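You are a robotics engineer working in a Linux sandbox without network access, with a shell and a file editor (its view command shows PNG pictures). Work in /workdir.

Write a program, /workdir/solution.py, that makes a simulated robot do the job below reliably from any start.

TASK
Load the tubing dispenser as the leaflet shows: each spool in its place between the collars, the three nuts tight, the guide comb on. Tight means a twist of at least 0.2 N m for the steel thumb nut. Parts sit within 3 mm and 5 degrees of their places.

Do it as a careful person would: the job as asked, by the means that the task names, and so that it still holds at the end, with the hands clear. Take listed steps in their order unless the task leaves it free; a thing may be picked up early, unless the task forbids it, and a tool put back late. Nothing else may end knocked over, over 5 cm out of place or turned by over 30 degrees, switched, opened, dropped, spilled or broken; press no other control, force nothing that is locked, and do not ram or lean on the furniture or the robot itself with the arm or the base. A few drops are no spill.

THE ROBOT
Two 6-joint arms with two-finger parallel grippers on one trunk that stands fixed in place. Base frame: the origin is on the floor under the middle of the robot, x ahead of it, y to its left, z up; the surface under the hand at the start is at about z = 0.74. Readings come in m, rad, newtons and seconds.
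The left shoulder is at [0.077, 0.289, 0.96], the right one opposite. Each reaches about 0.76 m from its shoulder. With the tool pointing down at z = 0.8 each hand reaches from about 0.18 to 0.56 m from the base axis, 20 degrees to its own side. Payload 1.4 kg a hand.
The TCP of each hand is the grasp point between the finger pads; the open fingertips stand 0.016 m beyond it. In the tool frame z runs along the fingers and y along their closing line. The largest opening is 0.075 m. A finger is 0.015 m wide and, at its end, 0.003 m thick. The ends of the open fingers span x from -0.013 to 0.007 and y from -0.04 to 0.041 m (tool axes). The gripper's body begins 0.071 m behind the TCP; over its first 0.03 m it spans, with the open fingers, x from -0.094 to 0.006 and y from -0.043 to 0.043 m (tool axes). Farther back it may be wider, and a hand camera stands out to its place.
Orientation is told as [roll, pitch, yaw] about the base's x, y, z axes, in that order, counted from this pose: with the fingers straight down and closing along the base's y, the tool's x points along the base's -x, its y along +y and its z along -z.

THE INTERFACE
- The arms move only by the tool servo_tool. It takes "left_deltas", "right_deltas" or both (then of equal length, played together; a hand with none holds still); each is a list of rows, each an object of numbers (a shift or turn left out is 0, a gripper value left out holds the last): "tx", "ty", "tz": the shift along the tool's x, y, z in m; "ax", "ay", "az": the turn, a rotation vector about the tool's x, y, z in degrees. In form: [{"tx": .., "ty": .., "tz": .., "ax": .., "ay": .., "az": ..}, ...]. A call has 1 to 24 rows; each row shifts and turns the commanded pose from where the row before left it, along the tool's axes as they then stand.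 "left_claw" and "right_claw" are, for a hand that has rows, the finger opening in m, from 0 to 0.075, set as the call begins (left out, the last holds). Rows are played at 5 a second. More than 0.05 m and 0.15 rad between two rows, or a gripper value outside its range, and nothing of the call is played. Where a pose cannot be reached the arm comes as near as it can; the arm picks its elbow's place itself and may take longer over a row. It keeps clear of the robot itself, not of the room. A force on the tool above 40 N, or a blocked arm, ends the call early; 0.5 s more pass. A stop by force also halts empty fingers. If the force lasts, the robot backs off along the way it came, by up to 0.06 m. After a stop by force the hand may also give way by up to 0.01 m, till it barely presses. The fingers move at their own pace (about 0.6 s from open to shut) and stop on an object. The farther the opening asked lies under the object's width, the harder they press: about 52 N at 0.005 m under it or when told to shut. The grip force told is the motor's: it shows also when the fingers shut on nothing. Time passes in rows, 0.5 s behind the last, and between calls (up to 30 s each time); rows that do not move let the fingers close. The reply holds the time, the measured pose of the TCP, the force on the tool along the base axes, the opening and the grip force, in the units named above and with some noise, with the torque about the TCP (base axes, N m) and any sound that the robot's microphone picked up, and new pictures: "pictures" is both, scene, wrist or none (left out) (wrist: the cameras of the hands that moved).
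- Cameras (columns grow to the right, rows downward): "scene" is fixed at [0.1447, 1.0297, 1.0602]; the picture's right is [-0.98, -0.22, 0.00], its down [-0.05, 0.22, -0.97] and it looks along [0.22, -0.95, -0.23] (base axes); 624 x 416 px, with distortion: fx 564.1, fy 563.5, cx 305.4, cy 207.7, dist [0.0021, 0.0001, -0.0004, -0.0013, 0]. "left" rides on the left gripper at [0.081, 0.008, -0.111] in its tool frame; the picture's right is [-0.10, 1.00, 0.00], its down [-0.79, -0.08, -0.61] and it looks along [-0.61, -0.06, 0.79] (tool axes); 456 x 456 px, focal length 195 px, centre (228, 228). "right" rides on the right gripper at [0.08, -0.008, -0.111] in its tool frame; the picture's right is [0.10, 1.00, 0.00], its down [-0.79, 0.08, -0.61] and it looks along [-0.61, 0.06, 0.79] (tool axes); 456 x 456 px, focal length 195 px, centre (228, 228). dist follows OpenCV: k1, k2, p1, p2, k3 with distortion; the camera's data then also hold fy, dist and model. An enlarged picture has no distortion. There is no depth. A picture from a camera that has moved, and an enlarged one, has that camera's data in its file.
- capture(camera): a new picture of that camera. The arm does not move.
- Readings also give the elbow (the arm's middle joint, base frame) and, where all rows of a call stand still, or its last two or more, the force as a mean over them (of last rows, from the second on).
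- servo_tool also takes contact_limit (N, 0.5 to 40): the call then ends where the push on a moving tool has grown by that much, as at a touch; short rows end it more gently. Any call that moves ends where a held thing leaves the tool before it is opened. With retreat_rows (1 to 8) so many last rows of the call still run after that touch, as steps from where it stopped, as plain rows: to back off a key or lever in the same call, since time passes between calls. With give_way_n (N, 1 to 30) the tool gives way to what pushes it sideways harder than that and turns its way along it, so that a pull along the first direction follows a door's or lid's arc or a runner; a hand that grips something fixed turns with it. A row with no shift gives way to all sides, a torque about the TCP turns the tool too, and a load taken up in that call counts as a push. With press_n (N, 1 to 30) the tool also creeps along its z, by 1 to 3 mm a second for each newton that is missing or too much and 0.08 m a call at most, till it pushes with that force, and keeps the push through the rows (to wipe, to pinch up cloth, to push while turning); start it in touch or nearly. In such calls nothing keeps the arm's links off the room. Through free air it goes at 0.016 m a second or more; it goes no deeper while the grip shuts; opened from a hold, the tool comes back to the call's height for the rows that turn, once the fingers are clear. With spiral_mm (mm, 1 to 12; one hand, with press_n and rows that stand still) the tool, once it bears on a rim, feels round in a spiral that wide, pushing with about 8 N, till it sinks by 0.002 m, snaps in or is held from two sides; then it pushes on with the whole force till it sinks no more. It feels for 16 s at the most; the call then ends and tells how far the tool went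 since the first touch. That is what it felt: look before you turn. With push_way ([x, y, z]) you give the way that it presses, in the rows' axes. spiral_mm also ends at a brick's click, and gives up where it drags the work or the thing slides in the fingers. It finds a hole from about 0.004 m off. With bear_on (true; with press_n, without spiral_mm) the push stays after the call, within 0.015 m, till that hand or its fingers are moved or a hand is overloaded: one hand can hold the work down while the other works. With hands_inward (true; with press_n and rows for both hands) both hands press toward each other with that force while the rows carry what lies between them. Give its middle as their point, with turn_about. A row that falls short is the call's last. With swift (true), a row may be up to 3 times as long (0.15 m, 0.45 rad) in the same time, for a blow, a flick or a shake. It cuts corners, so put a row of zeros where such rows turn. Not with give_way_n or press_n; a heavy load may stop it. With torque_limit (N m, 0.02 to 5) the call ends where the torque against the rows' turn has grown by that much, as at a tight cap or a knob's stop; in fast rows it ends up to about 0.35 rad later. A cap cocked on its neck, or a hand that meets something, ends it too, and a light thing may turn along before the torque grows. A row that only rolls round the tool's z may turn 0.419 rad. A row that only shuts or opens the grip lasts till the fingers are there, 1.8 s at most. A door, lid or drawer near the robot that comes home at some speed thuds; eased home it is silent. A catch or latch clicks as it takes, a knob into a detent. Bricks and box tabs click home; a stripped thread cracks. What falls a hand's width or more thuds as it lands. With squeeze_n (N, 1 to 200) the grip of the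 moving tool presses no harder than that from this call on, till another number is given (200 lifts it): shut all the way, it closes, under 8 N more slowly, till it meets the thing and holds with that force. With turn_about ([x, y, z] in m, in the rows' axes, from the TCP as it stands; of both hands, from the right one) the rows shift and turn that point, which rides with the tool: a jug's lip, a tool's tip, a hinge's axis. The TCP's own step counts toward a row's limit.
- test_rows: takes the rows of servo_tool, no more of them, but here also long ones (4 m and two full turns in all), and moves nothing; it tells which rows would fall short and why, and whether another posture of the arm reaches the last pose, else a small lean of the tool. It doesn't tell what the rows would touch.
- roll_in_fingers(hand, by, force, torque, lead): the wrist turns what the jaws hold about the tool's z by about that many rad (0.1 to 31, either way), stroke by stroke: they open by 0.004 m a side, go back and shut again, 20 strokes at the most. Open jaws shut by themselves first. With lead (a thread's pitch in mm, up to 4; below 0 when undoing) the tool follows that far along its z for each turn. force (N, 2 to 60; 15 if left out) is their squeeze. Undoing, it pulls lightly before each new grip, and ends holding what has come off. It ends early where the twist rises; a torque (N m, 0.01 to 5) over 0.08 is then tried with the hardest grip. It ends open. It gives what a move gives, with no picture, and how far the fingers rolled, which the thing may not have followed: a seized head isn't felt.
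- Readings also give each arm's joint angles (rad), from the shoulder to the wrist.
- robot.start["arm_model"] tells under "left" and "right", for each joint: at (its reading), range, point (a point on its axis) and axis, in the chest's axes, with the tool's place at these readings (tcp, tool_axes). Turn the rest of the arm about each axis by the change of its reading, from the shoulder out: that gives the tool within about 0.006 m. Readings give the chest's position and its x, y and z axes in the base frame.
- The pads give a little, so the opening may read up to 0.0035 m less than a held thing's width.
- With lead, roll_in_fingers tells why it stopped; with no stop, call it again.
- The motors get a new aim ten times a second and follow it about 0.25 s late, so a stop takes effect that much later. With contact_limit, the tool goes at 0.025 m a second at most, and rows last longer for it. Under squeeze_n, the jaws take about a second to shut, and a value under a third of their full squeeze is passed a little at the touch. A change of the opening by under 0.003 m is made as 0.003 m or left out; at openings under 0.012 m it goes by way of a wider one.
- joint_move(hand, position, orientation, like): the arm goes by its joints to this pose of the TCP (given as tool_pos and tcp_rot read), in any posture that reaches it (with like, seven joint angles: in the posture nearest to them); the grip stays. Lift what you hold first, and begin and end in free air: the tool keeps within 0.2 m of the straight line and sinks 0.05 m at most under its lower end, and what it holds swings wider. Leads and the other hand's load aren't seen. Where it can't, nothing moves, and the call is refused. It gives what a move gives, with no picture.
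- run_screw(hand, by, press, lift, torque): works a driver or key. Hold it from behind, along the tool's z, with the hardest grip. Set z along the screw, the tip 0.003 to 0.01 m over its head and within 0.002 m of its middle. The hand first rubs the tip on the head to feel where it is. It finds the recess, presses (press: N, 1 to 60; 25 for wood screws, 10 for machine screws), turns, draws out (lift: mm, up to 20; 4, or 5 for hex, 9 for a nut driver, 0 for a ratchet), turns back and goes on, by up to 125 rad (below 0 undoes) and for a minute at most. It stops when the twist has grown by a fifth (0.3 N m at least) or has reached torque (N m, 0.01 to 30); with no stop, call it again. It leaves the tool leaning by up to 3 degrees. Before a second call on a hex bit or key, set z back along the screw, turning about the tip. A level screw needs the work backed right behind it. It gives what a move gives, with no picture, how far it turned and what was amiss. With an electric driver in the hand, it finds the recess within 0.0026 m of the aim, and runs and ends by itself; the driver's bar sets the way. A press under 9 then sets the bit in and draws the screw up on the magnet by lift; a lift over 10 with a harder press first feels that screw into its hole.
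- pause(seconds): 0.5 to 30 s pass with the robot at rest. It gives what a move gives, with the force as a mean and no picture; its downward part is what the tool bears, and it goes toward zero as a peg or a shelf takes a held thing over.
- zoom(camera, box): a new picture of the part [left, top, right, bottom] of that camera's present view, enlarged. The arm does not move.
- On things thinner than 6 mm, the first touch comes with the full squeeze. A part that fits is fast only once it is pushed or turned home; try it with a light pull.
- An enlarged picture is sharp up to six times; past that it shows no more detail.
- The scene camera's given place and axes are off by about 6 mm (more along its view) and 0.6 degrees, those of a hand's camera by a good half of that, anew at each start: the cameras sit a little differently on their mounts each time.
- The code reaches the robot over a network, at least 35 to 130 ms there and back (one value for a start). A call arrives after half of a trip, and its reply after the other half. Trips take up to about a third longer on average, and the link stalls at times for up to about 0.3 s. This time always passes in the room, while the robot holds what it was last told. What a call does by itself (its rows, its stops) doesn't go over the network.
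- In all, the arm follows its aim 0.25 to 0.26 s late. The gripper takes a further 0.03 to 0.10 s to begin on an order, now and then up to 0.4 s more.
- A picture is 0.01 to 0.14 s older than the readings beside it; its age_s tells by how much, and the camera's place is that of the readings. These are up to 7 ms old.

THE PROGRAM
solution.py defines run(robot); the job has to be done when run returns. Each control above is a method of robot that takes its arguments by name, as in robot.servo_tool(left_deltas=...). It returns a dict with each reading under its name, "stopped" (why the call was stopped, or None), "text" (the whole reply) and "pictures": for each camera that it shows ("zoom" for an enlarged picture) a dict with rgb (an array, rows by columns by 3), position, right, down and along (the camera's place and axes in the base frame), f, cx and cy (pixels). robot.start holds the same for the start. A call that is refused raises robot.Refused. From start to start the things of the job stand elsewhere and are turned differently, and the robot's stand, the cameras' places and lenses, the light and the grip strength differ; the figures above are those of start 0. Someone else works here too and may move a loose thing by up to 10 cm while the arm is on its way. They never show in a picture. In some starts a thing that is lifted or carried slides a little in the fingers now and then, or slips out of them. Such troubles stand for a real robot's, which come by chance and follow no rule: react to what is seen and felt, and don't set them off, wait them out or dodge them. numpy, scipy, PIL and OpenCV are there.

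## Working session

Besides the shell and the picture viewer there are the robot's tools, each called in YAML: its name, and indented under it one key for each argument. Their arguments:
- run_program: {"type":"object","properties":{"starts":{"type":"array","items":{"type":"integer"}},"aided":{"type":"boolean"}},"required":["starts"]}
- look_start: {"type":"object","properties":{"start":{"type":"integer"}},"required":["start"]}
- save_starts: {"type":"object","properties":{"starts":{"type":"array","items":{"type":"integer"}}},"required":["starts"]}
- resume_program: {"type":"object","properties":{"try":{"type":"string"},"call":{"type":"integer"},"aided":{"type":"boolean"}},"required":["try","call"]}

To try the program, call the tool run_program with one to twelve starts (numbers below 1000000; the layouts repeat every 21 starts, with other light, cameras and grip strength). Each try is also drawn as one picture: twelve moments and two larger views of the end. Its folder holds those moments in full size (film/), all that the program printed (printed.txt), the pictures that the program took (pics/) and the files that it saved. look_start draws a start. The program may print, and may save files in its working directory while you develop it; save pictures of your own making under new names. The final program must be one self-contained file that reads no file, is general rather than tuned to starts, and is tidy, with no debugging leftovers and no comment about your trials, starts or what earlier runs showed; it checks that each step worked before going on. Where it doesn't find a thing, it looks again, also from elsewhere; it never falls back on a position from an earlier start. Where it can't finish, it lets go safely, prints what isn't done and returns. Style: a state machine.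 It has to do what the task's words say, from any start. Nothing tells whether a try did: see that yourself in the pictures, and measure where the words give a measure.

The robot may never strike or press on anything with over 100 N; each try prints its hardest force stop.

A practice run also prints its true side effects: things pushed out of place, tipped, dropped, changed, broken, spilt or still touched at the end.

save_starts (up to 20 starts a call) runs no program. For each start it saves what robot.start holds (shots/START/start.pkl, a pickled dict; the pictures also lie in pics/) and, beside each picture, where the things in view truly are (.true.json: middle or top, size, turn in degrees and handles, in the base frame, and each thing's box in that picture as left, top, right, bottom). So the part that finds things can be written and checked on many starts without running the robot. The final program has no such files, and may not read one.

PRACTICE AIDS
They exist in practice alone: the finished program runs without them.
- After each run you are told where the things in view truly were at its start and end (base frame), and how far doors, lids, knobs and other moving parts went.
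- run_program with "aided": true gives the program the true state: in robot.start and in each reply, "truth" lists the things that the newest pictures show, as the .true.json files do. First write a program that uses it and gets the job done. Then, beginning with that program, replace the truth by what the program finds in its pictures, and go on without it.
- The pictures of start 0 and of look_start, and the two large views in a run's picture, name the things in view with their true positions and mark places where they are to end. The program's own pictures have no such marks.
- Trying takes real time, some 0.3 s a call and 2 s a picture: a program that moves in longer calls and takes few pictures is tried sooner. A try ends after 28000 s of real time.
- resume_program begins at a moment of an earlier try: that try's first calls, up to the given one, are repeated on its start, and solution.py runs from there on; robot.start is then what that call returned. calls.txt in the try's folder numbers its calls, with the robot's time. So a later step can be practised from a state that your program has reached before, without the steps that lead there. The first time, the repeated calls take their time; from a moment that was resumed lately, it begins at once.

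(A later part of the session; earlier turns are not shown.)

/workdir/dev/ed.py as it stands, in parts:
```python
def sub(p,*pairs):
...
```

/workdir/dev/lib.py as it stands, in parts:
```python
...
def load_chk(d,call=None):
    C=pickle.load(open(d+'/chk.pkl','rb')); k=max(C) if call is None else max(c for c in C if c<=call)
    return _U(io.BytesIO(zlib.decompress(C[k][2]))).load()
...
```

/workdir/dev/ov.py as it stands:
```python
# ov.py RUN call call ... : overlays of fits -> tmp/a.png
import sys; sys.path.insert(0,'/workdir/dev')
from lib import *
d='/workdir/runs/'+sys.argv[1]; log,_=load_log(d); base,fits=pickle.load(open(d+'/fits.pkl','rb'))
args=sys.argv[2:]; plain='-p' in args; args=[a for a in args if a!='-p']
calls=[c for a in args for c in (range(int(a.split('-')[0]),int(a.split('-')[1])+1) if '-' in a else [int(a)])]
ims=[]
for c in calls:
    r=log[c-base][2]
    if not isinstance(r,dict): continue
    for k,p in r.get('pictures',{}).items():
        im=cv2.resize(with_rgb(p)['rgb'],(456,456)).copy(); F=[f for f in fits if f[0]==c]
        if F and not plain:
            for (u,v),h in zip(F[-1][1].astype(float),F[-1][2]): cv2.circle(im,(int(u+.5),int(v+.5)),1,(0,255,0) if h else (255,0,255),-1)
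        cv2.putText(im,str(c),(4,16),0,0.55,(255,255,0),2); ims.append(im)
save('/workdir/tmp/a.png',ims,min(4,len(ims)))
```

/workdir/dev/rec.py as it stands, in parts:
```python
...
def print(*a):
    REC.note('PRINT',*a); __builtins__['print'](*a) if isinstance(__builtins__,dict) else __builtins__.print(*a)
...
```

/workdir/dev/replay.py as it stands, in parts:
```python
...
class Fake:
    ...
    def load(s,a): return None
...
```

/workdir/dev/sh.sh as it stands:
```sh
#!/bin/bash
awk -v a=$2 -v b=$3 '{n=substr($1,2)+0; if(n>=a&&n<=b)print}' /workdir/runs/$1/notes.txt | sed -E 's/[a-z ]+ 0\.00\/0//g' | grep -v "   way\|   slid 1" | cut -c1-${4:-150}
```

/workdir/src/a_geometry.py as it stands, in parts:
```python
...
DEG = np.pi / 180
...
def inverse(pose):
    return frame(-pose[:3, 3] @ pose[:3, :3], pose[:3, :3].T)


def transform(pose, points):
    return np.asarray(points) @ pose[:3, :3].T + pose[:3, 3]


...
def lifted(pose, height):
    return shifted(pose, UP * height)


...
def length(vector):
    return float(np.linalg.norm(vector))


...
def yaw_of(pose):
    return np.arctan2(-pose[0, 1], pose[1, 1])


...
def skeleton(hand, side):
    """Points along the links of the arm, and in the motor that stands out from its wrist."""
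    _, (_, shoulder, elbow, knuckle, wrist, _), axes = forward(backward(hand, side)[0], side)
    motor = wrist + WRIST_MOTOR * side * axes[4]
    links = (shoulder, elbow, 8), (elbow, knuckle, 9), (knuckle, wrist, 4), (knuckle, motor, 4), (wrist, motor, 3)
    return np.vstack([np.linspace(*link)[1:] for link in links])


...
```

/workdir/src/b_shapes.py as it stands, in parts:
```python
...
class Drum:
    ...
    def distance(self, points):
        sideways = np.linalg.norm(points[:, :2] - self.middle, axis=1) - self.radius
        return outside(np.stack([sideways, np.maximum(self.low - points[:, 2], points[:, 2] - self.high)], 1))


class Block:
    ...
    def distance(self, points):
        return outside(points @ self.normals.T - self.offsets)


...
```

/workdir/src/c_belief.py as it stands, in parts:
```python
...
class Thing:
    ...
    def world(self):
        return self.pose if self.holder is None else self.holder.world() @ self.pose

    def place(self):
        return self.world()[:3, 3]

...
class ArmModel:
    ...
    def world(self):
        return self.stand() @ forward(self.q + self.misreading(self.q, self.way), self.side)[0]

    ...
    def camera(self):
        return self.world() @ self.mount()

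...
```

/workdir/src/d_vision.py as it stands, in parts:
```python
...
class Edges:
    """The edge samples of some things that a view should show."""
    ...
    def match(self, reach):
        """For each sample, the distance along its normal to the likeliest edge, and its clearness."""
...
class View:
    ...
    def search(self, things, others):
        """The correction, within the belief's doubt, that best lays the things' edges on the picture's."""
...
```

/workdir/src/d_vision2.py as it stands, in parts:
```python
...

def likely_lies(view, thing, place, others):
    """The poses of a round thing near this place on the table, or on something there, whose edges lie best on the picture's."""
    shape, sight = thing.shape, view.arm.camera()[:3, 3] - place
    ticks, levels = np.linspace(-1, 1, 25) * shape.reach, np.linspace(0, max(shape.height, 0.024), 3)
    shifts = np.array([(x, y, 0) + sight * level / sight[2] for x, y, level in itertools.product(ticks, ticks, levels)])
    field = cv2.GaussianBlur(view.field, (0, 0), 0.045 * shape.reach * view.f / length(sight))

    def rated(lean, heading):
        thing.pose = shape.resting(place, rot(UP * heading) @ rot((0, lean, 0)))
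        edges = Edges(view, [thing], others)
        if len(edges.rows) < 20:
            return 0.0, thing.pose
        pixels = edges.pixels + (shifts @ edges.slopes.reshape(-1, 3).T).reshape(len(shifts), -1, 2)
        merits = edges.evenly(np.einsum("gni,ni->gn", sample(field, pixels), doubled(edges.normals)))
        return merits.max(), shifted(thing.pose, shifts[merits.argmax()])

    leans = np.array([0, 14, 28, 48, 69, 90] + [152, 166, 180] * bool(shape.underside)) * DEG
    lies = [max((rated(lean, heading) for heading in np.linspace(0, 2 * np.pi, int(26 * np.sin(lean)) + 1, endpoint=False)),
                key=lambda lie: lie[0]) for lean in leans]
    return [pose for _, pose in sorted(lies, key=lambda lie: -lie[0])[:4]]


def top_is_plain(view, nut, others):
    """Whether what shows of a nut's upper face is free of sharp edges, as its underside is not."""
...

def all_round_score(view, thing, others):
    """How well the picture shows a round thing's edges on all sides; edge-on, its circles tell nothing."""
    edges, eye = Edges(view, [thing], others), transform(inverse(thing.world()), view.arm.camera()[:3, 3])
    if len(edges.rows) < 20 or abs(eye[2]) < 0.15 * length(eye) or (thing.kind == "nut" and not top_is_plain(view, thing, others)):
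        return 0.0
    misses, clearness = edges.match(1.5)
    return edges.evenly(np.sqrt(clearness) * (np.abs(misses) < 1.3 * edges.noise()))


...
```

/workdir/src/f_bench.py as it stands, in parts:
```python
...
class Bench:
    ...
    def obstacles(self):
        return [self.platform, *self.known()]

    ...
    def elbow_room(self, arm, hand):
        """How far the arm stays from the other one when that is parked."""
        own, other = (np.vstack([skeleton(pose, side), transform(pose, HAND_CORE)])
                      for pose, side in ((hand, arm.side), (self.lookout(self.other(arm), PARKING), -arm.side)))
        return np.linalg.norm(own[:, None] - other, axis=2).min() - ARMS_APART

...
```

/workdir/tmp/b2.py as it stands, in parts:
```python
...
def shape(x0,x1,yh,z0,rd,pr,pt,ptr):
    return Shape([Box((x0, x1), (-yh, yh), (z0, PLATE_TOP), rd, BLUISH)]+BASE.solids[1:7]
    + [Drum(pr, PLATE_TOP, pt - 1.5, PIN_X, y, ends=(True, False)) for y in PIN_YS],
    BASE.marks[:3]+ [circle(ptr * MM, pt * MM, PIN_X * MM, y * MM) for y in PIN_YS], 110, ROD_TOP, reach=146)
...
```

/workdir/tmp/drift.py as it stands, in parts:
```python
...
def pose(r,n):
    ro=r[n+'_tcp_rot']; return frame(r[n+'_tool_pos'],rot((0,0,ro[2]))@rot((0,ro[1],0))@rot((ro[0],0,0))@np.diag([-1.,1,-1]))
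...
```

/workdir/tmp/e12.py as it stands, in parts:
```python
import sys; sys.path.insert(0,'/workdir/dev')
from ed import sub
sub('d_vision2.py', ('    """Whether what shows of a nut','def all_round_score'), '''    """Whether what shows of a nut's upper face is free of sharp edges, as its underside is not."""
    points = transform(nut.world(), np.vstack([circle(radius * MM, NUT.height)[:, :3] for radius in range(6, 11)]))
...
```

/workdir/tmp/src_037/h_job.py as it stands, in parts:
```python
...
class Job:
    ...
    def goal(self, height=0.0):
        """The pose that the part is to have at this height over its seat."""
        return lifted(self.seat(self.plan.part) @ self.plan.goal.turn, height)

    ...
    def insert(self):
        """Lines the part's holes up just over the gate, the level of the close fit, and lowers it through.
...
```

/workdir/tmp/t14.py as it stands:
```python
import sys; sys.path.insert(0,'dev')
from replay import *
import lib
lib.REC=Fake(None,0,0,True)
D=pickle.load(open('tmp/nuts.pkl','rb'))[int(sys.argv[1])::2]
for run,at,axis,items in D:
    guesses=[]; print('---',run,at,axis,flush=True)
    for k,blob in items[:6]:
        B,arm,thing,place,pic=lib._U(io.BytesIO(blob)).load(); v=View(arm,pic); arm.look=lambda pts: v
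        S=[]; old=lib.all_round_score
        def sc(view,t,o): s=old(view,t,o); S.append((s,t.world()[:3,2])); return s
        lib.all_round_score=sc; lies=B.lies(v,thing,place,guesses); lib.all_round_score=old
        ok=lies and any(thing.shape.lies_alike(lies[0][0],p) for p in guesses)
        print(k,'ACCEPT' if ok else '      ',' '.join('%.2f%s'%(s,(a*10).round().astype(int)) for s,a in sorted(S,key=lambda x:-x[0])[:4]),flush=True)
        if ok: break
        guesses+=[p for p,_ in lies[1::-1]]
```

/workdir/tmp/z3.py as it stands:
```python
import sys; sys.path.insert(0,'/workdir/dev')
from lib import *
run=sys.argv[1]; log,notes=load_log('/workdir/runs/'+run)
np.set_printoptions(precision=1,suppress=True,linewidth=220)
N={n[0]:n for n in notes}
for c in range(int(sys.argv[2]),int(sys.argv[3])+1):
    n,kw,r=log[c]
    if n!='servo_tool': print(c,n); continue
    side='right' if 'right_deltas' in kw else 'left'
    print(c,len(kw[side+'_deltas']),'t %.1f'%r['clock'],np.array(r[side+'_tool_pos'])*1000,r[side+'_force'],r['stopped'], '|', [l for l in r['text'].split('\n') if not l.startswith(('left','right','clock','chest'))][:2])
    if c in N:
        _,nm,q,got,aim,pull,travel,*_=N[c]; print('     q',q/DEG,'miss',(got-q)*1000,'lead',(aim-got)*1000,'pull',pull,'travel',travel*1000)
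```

```bash
cd /workdir; cat > tmp/e13.py <<'EOF'
import sys; sys.path.insert(0,'/workdir/dev')
from ed import sub
sub('d_vision2.py', "        if len(edges.rows) < 20:\n            return 0.0, thing.pose", "        if len(edges.rows) < 20 or is_edge_on(view, thing):\n            return 0.0, thing.pose",
"key=lambda lie: -lie[0])[:4]]", "key=lambda lie: -lie[0])[:4 + 5 * bool(shape.underside)]]",
("def all_round_score","    misses, clearness = edges.match(1.5)"), '''def all_round_score(view, thing, others):
    """How well the picture shows a round thing's edges on all sides."""
    edges = Edges(view, [thing], others)
    if len(edges.rows) < 20 or is_edge_on(view, thing) or (thing.kind == "nut" and not top_is_plain(view, thing, others)):
        return 0.0
''', "def likely_lies(", '''def is_edge_on(view, thing):
    """Whether a round thing's circles look like lines, and so tell nothing."""
    eye = transform(inverse(thing.world()), view.arm.camera()[:3, 3])
    return abs(eye[2]) < 0.15 * length(eye)


def likely_lies(''')
EOF
python3 tmp/e13.py
export OMP_NUM_THREADS=1 OPENBLAS_NUM_THREADS=1; time (python3 tmp/t14.py 0 > tmp/o0.txt & python3 tmp/t14.py 1 > tmp/o1.txt; wait); cat tmp/o0.txt tmp/o1.txt | cut -c1-50 | awk '/^---/{printf "\n%s",$0; next}{printf " | %s",$0}' | sed 's/  */ /g' | cut -c1-330
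```

```text
--- 042_start8 (402, 201) (0, 0, 1) | 97 0.73[ 1 1 10] 0.73[-5 4 8] 0.71[ 0 1 | 124 ACCEPT 0.81[ 0 0 10] 0.81[ 0 0 10] 0.80[ 0 
--- 042_start11 (342, -180) (0, 0, 1) | 263 0.76[ 0 0 10] 0.75[ 0 0 10] 0.56[-6 - | 268 ACCEPT 0.84[ 0 0 10] 0.84[ 0 0 10] 0.84[ 0 -
--- 042_start15 (379, -82) (0.85, 0.53, 0) | 198 0.42[8 6 0] 0.33[-3 -1 -9] 0.32[-1 -4 - | 203 ACCEPT 0.51[8 6 0] 0.37[-2 -4 -9] 0.32[ 0 -1
--- 042_start13 (280, -176) (-0.88, -0.47, 0) | 188 0.50[-9 -5 0] 0.32[ -2 1 -10] 0.31[ | 193 ACCEPT 0.61[-9 -5 0] 0.57[-9 -5 0] 0.34[ 0 
--- 042_start1 (378, -67) None | 153 0.10[ 0 0 10] 0.10[-4 -8 4] 0.07[ 4 - | 154 0.55[-1 -8 5] 0.53[-2 -9 5] 0.27[ -1 | 163 0.48[-3 7 6] 0.08[-2 -9 4] 0.07[ 4 | 164 ACCEPT 0.72[-1 -9 5] 0.71[-1 -9 5] 0.69[-3 
--- 042_start13 (279, -179) (0, 0, -1) | 149 0.45[ 0 0 -10] 0.42[ 0 1 -10] 0.3 | 154 ACCEPT 0.57[ -1 0 -10] 0.56[ 0 0 -10] 0.5
--- 042_start8 (294, -133) None | 399 0.46[-8 -6 0] 0.32[-3 2 -9] 0.32[ 0 | 404 ACCEPT 0.49[-8 -6 0] 0.47[-8 -6 0] 0.38[ 0 
--- 042_start8 (306, -123) (0, 0, -1) | 524 0.52[ 0 0 -10] 0.52[ 0 0 -10] 0.4 | 529 ACCEPT 0.54[ 0 0 -10] 0.52[ 0 0 -10] 0.5
--- 042_start11 (484, -142) (0, 0, -1) | 122 0.48[ 0 0 -10] 0.48[ 0 0 -10] 0.3 | 127 ACCEPT 0.48[ 3 0 -10] 0.46[ 0 0 -10] 0.4
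--- 042_start7 (459, -144) None | 298 0.54[ 4 -4 -8] 0.37[ 2 0 -10] 0.29[ | 303 ACCEPT 0.59[ 4 -4 -8] 0.56[ 4 -4 -8] 0.56[ 4 -
--- 042_start18 (548, -164) (0, 0, 1) | 147 0.86[ 0 0 10] 0.86[ 0 0 10] 0.58[-6 -
--- 042_start7 (494, -208) (0, 0, 1) | 145 0.87[ 0 0 10] 0.87[ 0 -1 10] 0.59[-6 - | 150 ACCEPT 0.87[ 0 0 10] 0.87[ 0 0 10] 0.87[ 0 
--- 042_start11 (339, -179) (0.92, 0.39, 0) | 162 0.40[9 4 0] 0.34[ -2 -2 -10] 0.32[-1 - | 167 0.50[9 4 0] 0.39[-2 -5 -9] 0.31[-4 -2 - | 172 ACCEPT 0.45[9 4 0] 0.45[9 4 0] 0.32[-4 0 -9] 
--- 042_start15 (518, -16) (0, 0, -1) | 76 0.54[ 0 0 -10] 0.54[ 0 0 -10] 0.34 | 90 ACCEPT 0.46[ 0 0 -10] 0.45[ 0 0 -10] 0.44
--- 042_start15 (454, 280) (0, 0, 1) | 299 0.87[ 0 0 10] 0.87[ 0 1 10] 0.73[-6 | 351 ACCEPT 0.59[ 0 0 10] 0.54[ 0 0 10] 0.52[ 0 
--- 042_start13 (280, -178) (-0.88, -0.47, 0) | 295 0.35[9 5 0] 0.32[ 2 -2 -10] 0.32[ -1 | 300 0.37[9 4 0] 0.33[ 1 5 -9] 0.31[ -1 -1 | 306 0.39[-3 2 -9] 0.32[ -2 0 -10] 0.26[ | 310 0.31[ -2 0 -10] 0.30[ 0 0 -10] 0.2 | 328 0.34[ 2 3 -9] 0.27[ 0 -5 -9] 0.20[ 0 | 342 0.28[ -2 2 -10] 0.26[ -2 1 -10] 0.2
--- 042_start13 (518, -74) (0, 0, -1) | 110 0.55[ 0 0 -10] 0.55[ 0 0 -10] 0.3 | 115 ACCEPT 0.56[ 0 0 -10] 0.56[ 0 0 -10] 0.5
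--- 042_start8 (402, -160) (0, 0, -1) | 333 0.55[ 0 0 -10] 0.54[ 0 0 -10] 0.4 | 365 ACCEPT 0.50[ 0 0 -10] 0.50[ 0 0 -10] 0.5
--- 042_start8 (407, -159) None | 443 0.47[-9 -4 0] 0.35[ -1 -1 -10] 0.33[ | 448 0.42[-9 -4 0] 0.40[-9 -4 0] 0.37[ -1 | 453 ACCEPT 0.42[-9 -4 0] 0.42[-9 -4 0] 0.29[-4 -
--- 042_start8 (394, -171) None | 563 0.42[9 3 0] 0.36[-2 -5 -8] 0.32[-2 -4 - | 568 ACCEPT 0.49[9 4 0] 0.48[9 4 0] 0.39[-2 -4 -9] 
--- 042_start11 (522, -205) None | 386 0.59[-8 -6 0] 0.36[ -2 2 -10] 0.31[ | 391 ACCEPT 0.43[-8 -6 0] 0.33[-8 -6 0] 0.32[-3 
--- 042_start7 (381, 402) None | 382 0.46[ 0 0 -10] 0.42[ -1 0 -10] 0.3 | 387 ACCEPT 0.56[ 0 0 -10] 0.54[ 0 0 -10] 0.5
--- 042_start18 (422, 164) (0, 0, 1) | 217 0.79[ 0 0 10] 0.64[ 0 0 10] 0.54[ -2 | 238 ACCEPT 0.78[ 0 0 10] 0.78[ 0 0 10] 0.78[ 0 
real	1m5.274s
user	1m58.670s
sys	0m0.951s
```

```bash
cd /workdir; dev/sh.sh 042_start8 507 530; python3 tmp/z3.py 042_start8 513 521 | cut -c1-200; python3 dev/ov.py 042_start8 508-524
```

```text
[507]    fit base 0.77/435 | 
[507] == approach nut right tilt 50 ->30 merit 1.19 right [ 40.7 -15.9  75.1] [ 28.1 -15.9] lean 90 -> 10
[511]    fit nut 0.87/54 | 
[511]    confirm nut [86.5]
[513]    fit nut 0.89/50 | base 0.38/32
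[513]    confirm nut [89.1]
[514]    land [ 0.8 -0.2] high [-0.5]
[514] == pick
[516] == carry
[516] == set_aside
[521] == search
[523]    fit base 0.61/78 | 
[524]    fit nut 0.57/132 | 
[524]    fit nut 0.59/61 | 
[524]    fit nut 0.51/61 | 
[524]    fit nut 0.56/61 | 
[524]    lie 0.52 [ 306.5 -121.9  745.9] [   0.7    2.9 -100. ]
[525]    fit nut 0.34/63 | 
[525]    fit nut 0.28/129 | 
[525]    fit nut 0.20/61 | 
[525]    fit nut 0.22/61 | 
[525]    lie 0.12 [ 326.1 -256.8  752.7] [ 41.6 -21.9 -88.3]
[526]    fit nut 0.68/11 | 
[526]    fit nut 0.17/49 | 
[526]    fit nut 0.15/61 | 
[526] | 
[526]    lie 0.05 [164.6 -95.2 754.7] [ 60.1 -43.7  66.9]
[528]    fit base 0.70/244 | nut 0.00/1
[529]    fit nut 0.54/132 | 
[529]    fit nut 0.54/61 | 
[529]    fit nut 0.63/61 | 
[529]    fit nut 0.57/133 | 
[529]    lie 0.52 [ 305.9 -122.7  747.2] [   1.4   -0.1 -100. ]
[529] == choose
[529] == choose_righting
513 zoom
514 4 t 803.5 [ 402.2 -160.8  759.3] [0.5, 0.0, 1.1] None | []
     q [ 22.8  28.5 148.9 -46.6  91.1  -1.9] miss [ 1.7 -1.3 -0.8  7.5  0.9  2.1] lead [  2.7  11.4   7.8 -18.8   7.1  -8. ] pull [ 1.  1.  1. -1.  1. -1.] travel [ 11.1  67.1   7.5 -63.8  23.7  -7.2]
515 1 t 804.5 [ 402.7 -160.9  759.4] [0.5, -0.4, 0.5] None | []
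516 5 t 806.1 [ 404.7 -161.3  790.7] [0.6, -0.4, -1.8] None | []
     q [ 22.7  19.7 148.8 -37.6  91.1  -1.8] miss [-4.8  1.3 -6.2  2.3 -8.5 -1.4] lead [  0.4 -17.3  -6.6   4.9   0.6  -4.5] pull [-1. -1. -1.  1. -1. -1.] travel [  -2.1 -153.5   -3.3  156.5   -0.6  
517 18 t 811.0 [ 296.  -152.1  791.8] [-3.7, -2.1, 0.5] None | []
     q [31.8 52.5 85.9 72.3 88.7 -2.3] miss [-1.5  0.1 -1.3 -7.6  2.4  1.7] lead [  5.9  12.6 -10.   19.2 -10.5  -7.5] pull [ 1.  1. -1.  1. -1. -1.] travel [  164.5   579.9 -1091.7  1915.5   -46.6   
518 capture
519 6 t 813.1 [ 299.  -150.8  785.2] [-2.7, -0.9, 5.0] None | ['the right forearm leant on something, up to 17 N']
     q [31.6 57.3 85.5 68.2 88.6 -2.4] miss [ -1.1 -66.   -4.3  47.1  -0.6  -2.3] lead [ -3.3  78.9  -6.9 -56.2  -7.5  -3.5] pull [-1.  1. -1. -1. -1. -1.] travel [ -2.7  83.4  -5.4 -63.1  -4.9  -4.8]
520 1 t 814.1 [ 299.5 -150.6  785. ] [-3.9, -2.0, 3.5] None | ['the right forearm leant on something, up to 17 N']
521 5 t 815.7 [ 300.4 -151.8  814.9] [-0.3, 0.2, -1.5] None | ['the right forearm leant on something, up to 15 N']
     q [31.3 49.7 84.4 75.5 88.5 -2.6] miss [-2.4  1.8  0.2 -2.8  0.8 -1.7] lead [ -2.  -20.2 -11.2  12.1  -6.8  -4.2] pull [-1.  -1.  -1.   1.  -0.8 -1. ] travel [ -1.9 -67.5 -12.4  79.4   0.   -0.5]
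```

View /workdir/tmp/a.png

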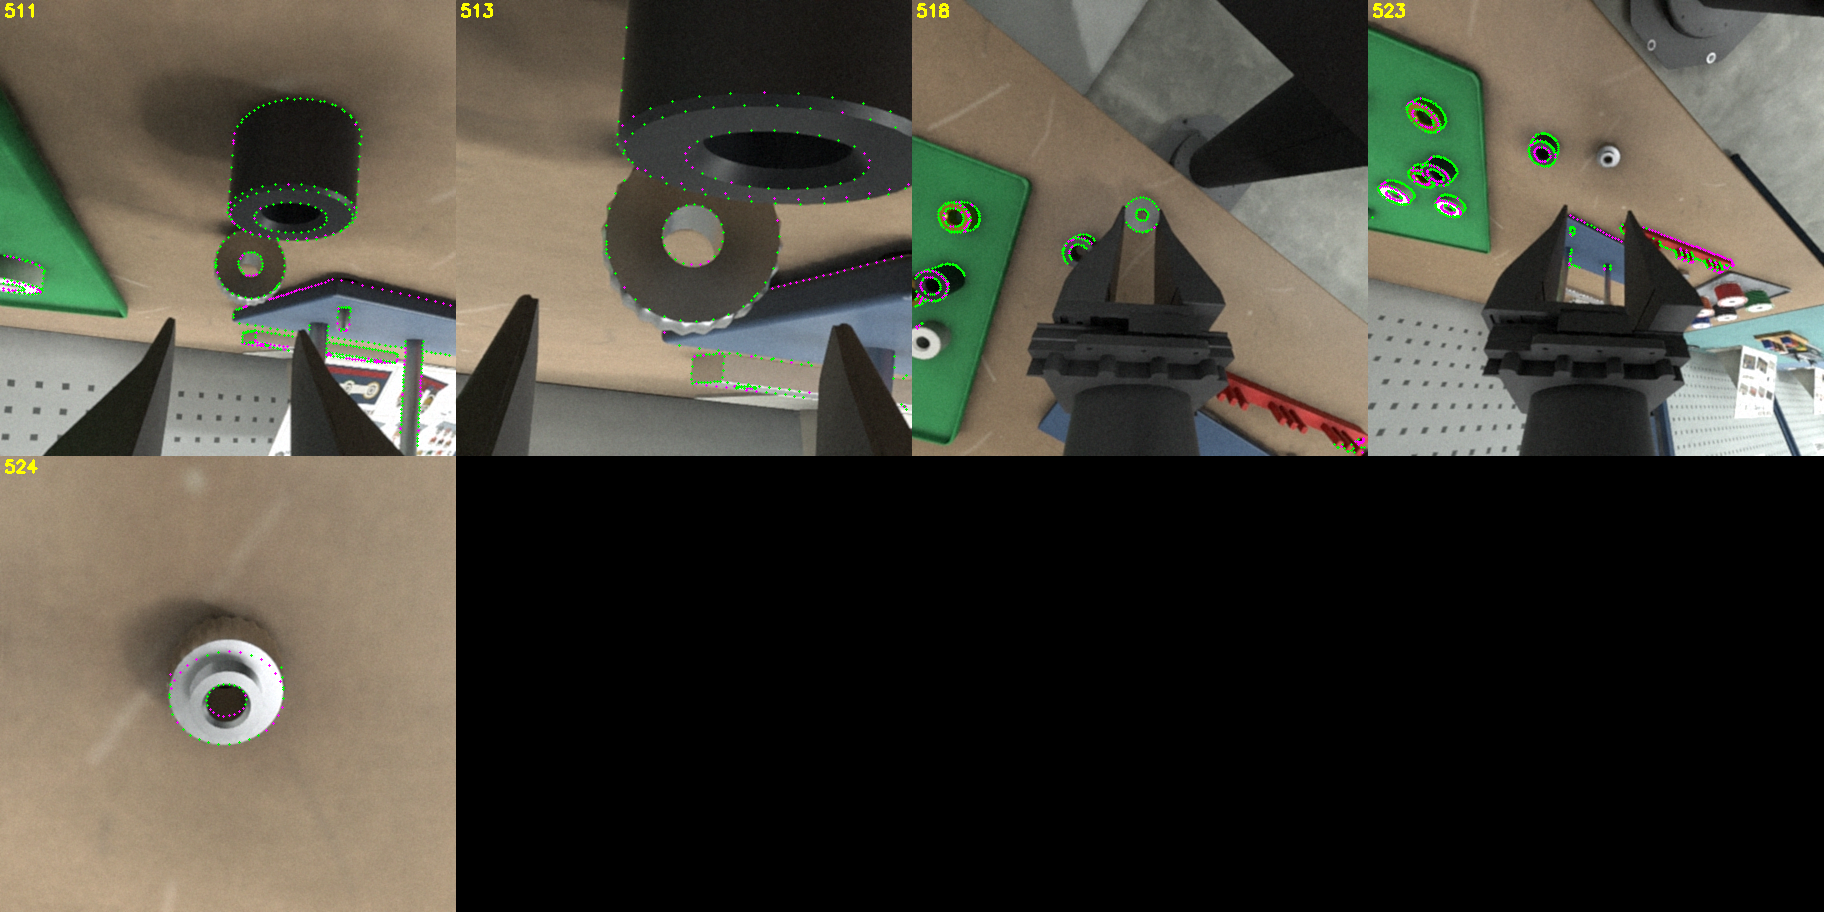

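```bash
cd /workdir; grep -l "leant" runs/03[5-9]*/calls.txt runs/04*/calls.txt 2>/dev/null | head; python3 - <<'EOF'
import sys,glob,re; sys.path.insert(0,'dev')
from replay import *
import lib
lib.REC=Fake(None,0,0,True)
job=load_chk('runs/042_start8',507); b=job.bench; p=job.plan; arm=p.arm
hand=p.goal.pose@p.grasp.hand
for h in (0,0.025):
    sk=skeleton(lifted(hand,h),arm.side)
    print(b.base.place(),yaw_of(b.base.world())/DEG,[(t.kind,round(t.distance(sk)*1000)) for t in b.obstacles() if t.distance(sk)<0.09], b.elbow_room(arm,lifted(hand,h)))
print(np.array([b.base.distance(s[None]) for s in sk])*1000, sk[-8:]*1000)
for d in sorted(glob.glob('runs/03[4-9]_*')+glob.glob('runs/04*_*')):
    try: log,_=pickle.load(open(d+'/log.pkl','rb'))
    except Exception: continue
    L=[(c,re.search(r'the (\w+ \w+) leant on (.*)',r['text']).groups()) for c,(n,kw,r) in enumerate(log) if isinstance(r,dict) and 'leant' in r.get('text','')]
    if L: print(d,len(L),L[:4])
EOF
```

```text
[0.48 0.02 0.74] 0.9245650337685669 [('base', 43)] 0.2986773183617218
[0.48 0.02 0.74] 0.9245650337685669 [('base', 45)] 0.29236141492917994
[422.62 412.81 395.87 378.99 365.23 354.97 348.5  317.32 286.22 255.22 224.36 193.71 163.4  133.63 104.87  94.92  90.77  93.21  78.14  55.95  45.4   67.83  45.4 ] [[408.73 -78.08 951.92]
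 [398.31 -84.71 930.53]
 [387.89 -91.34 909.14]
 [422.36 -69.4  942.59]
 [425.58 -67.36 911.86]
 [428.8  -65.31 881.14]
 [408.34 -78.33 895.14]
 [428.8  -65.31 881.14]]
runs/042_start8 3 [(519, ('right forearm', 'something, up to 17 N')), (520, ('right forearm', 'something, up to 17 N')), (521, ('right forearm', 'something, up to 15 N'))]
```

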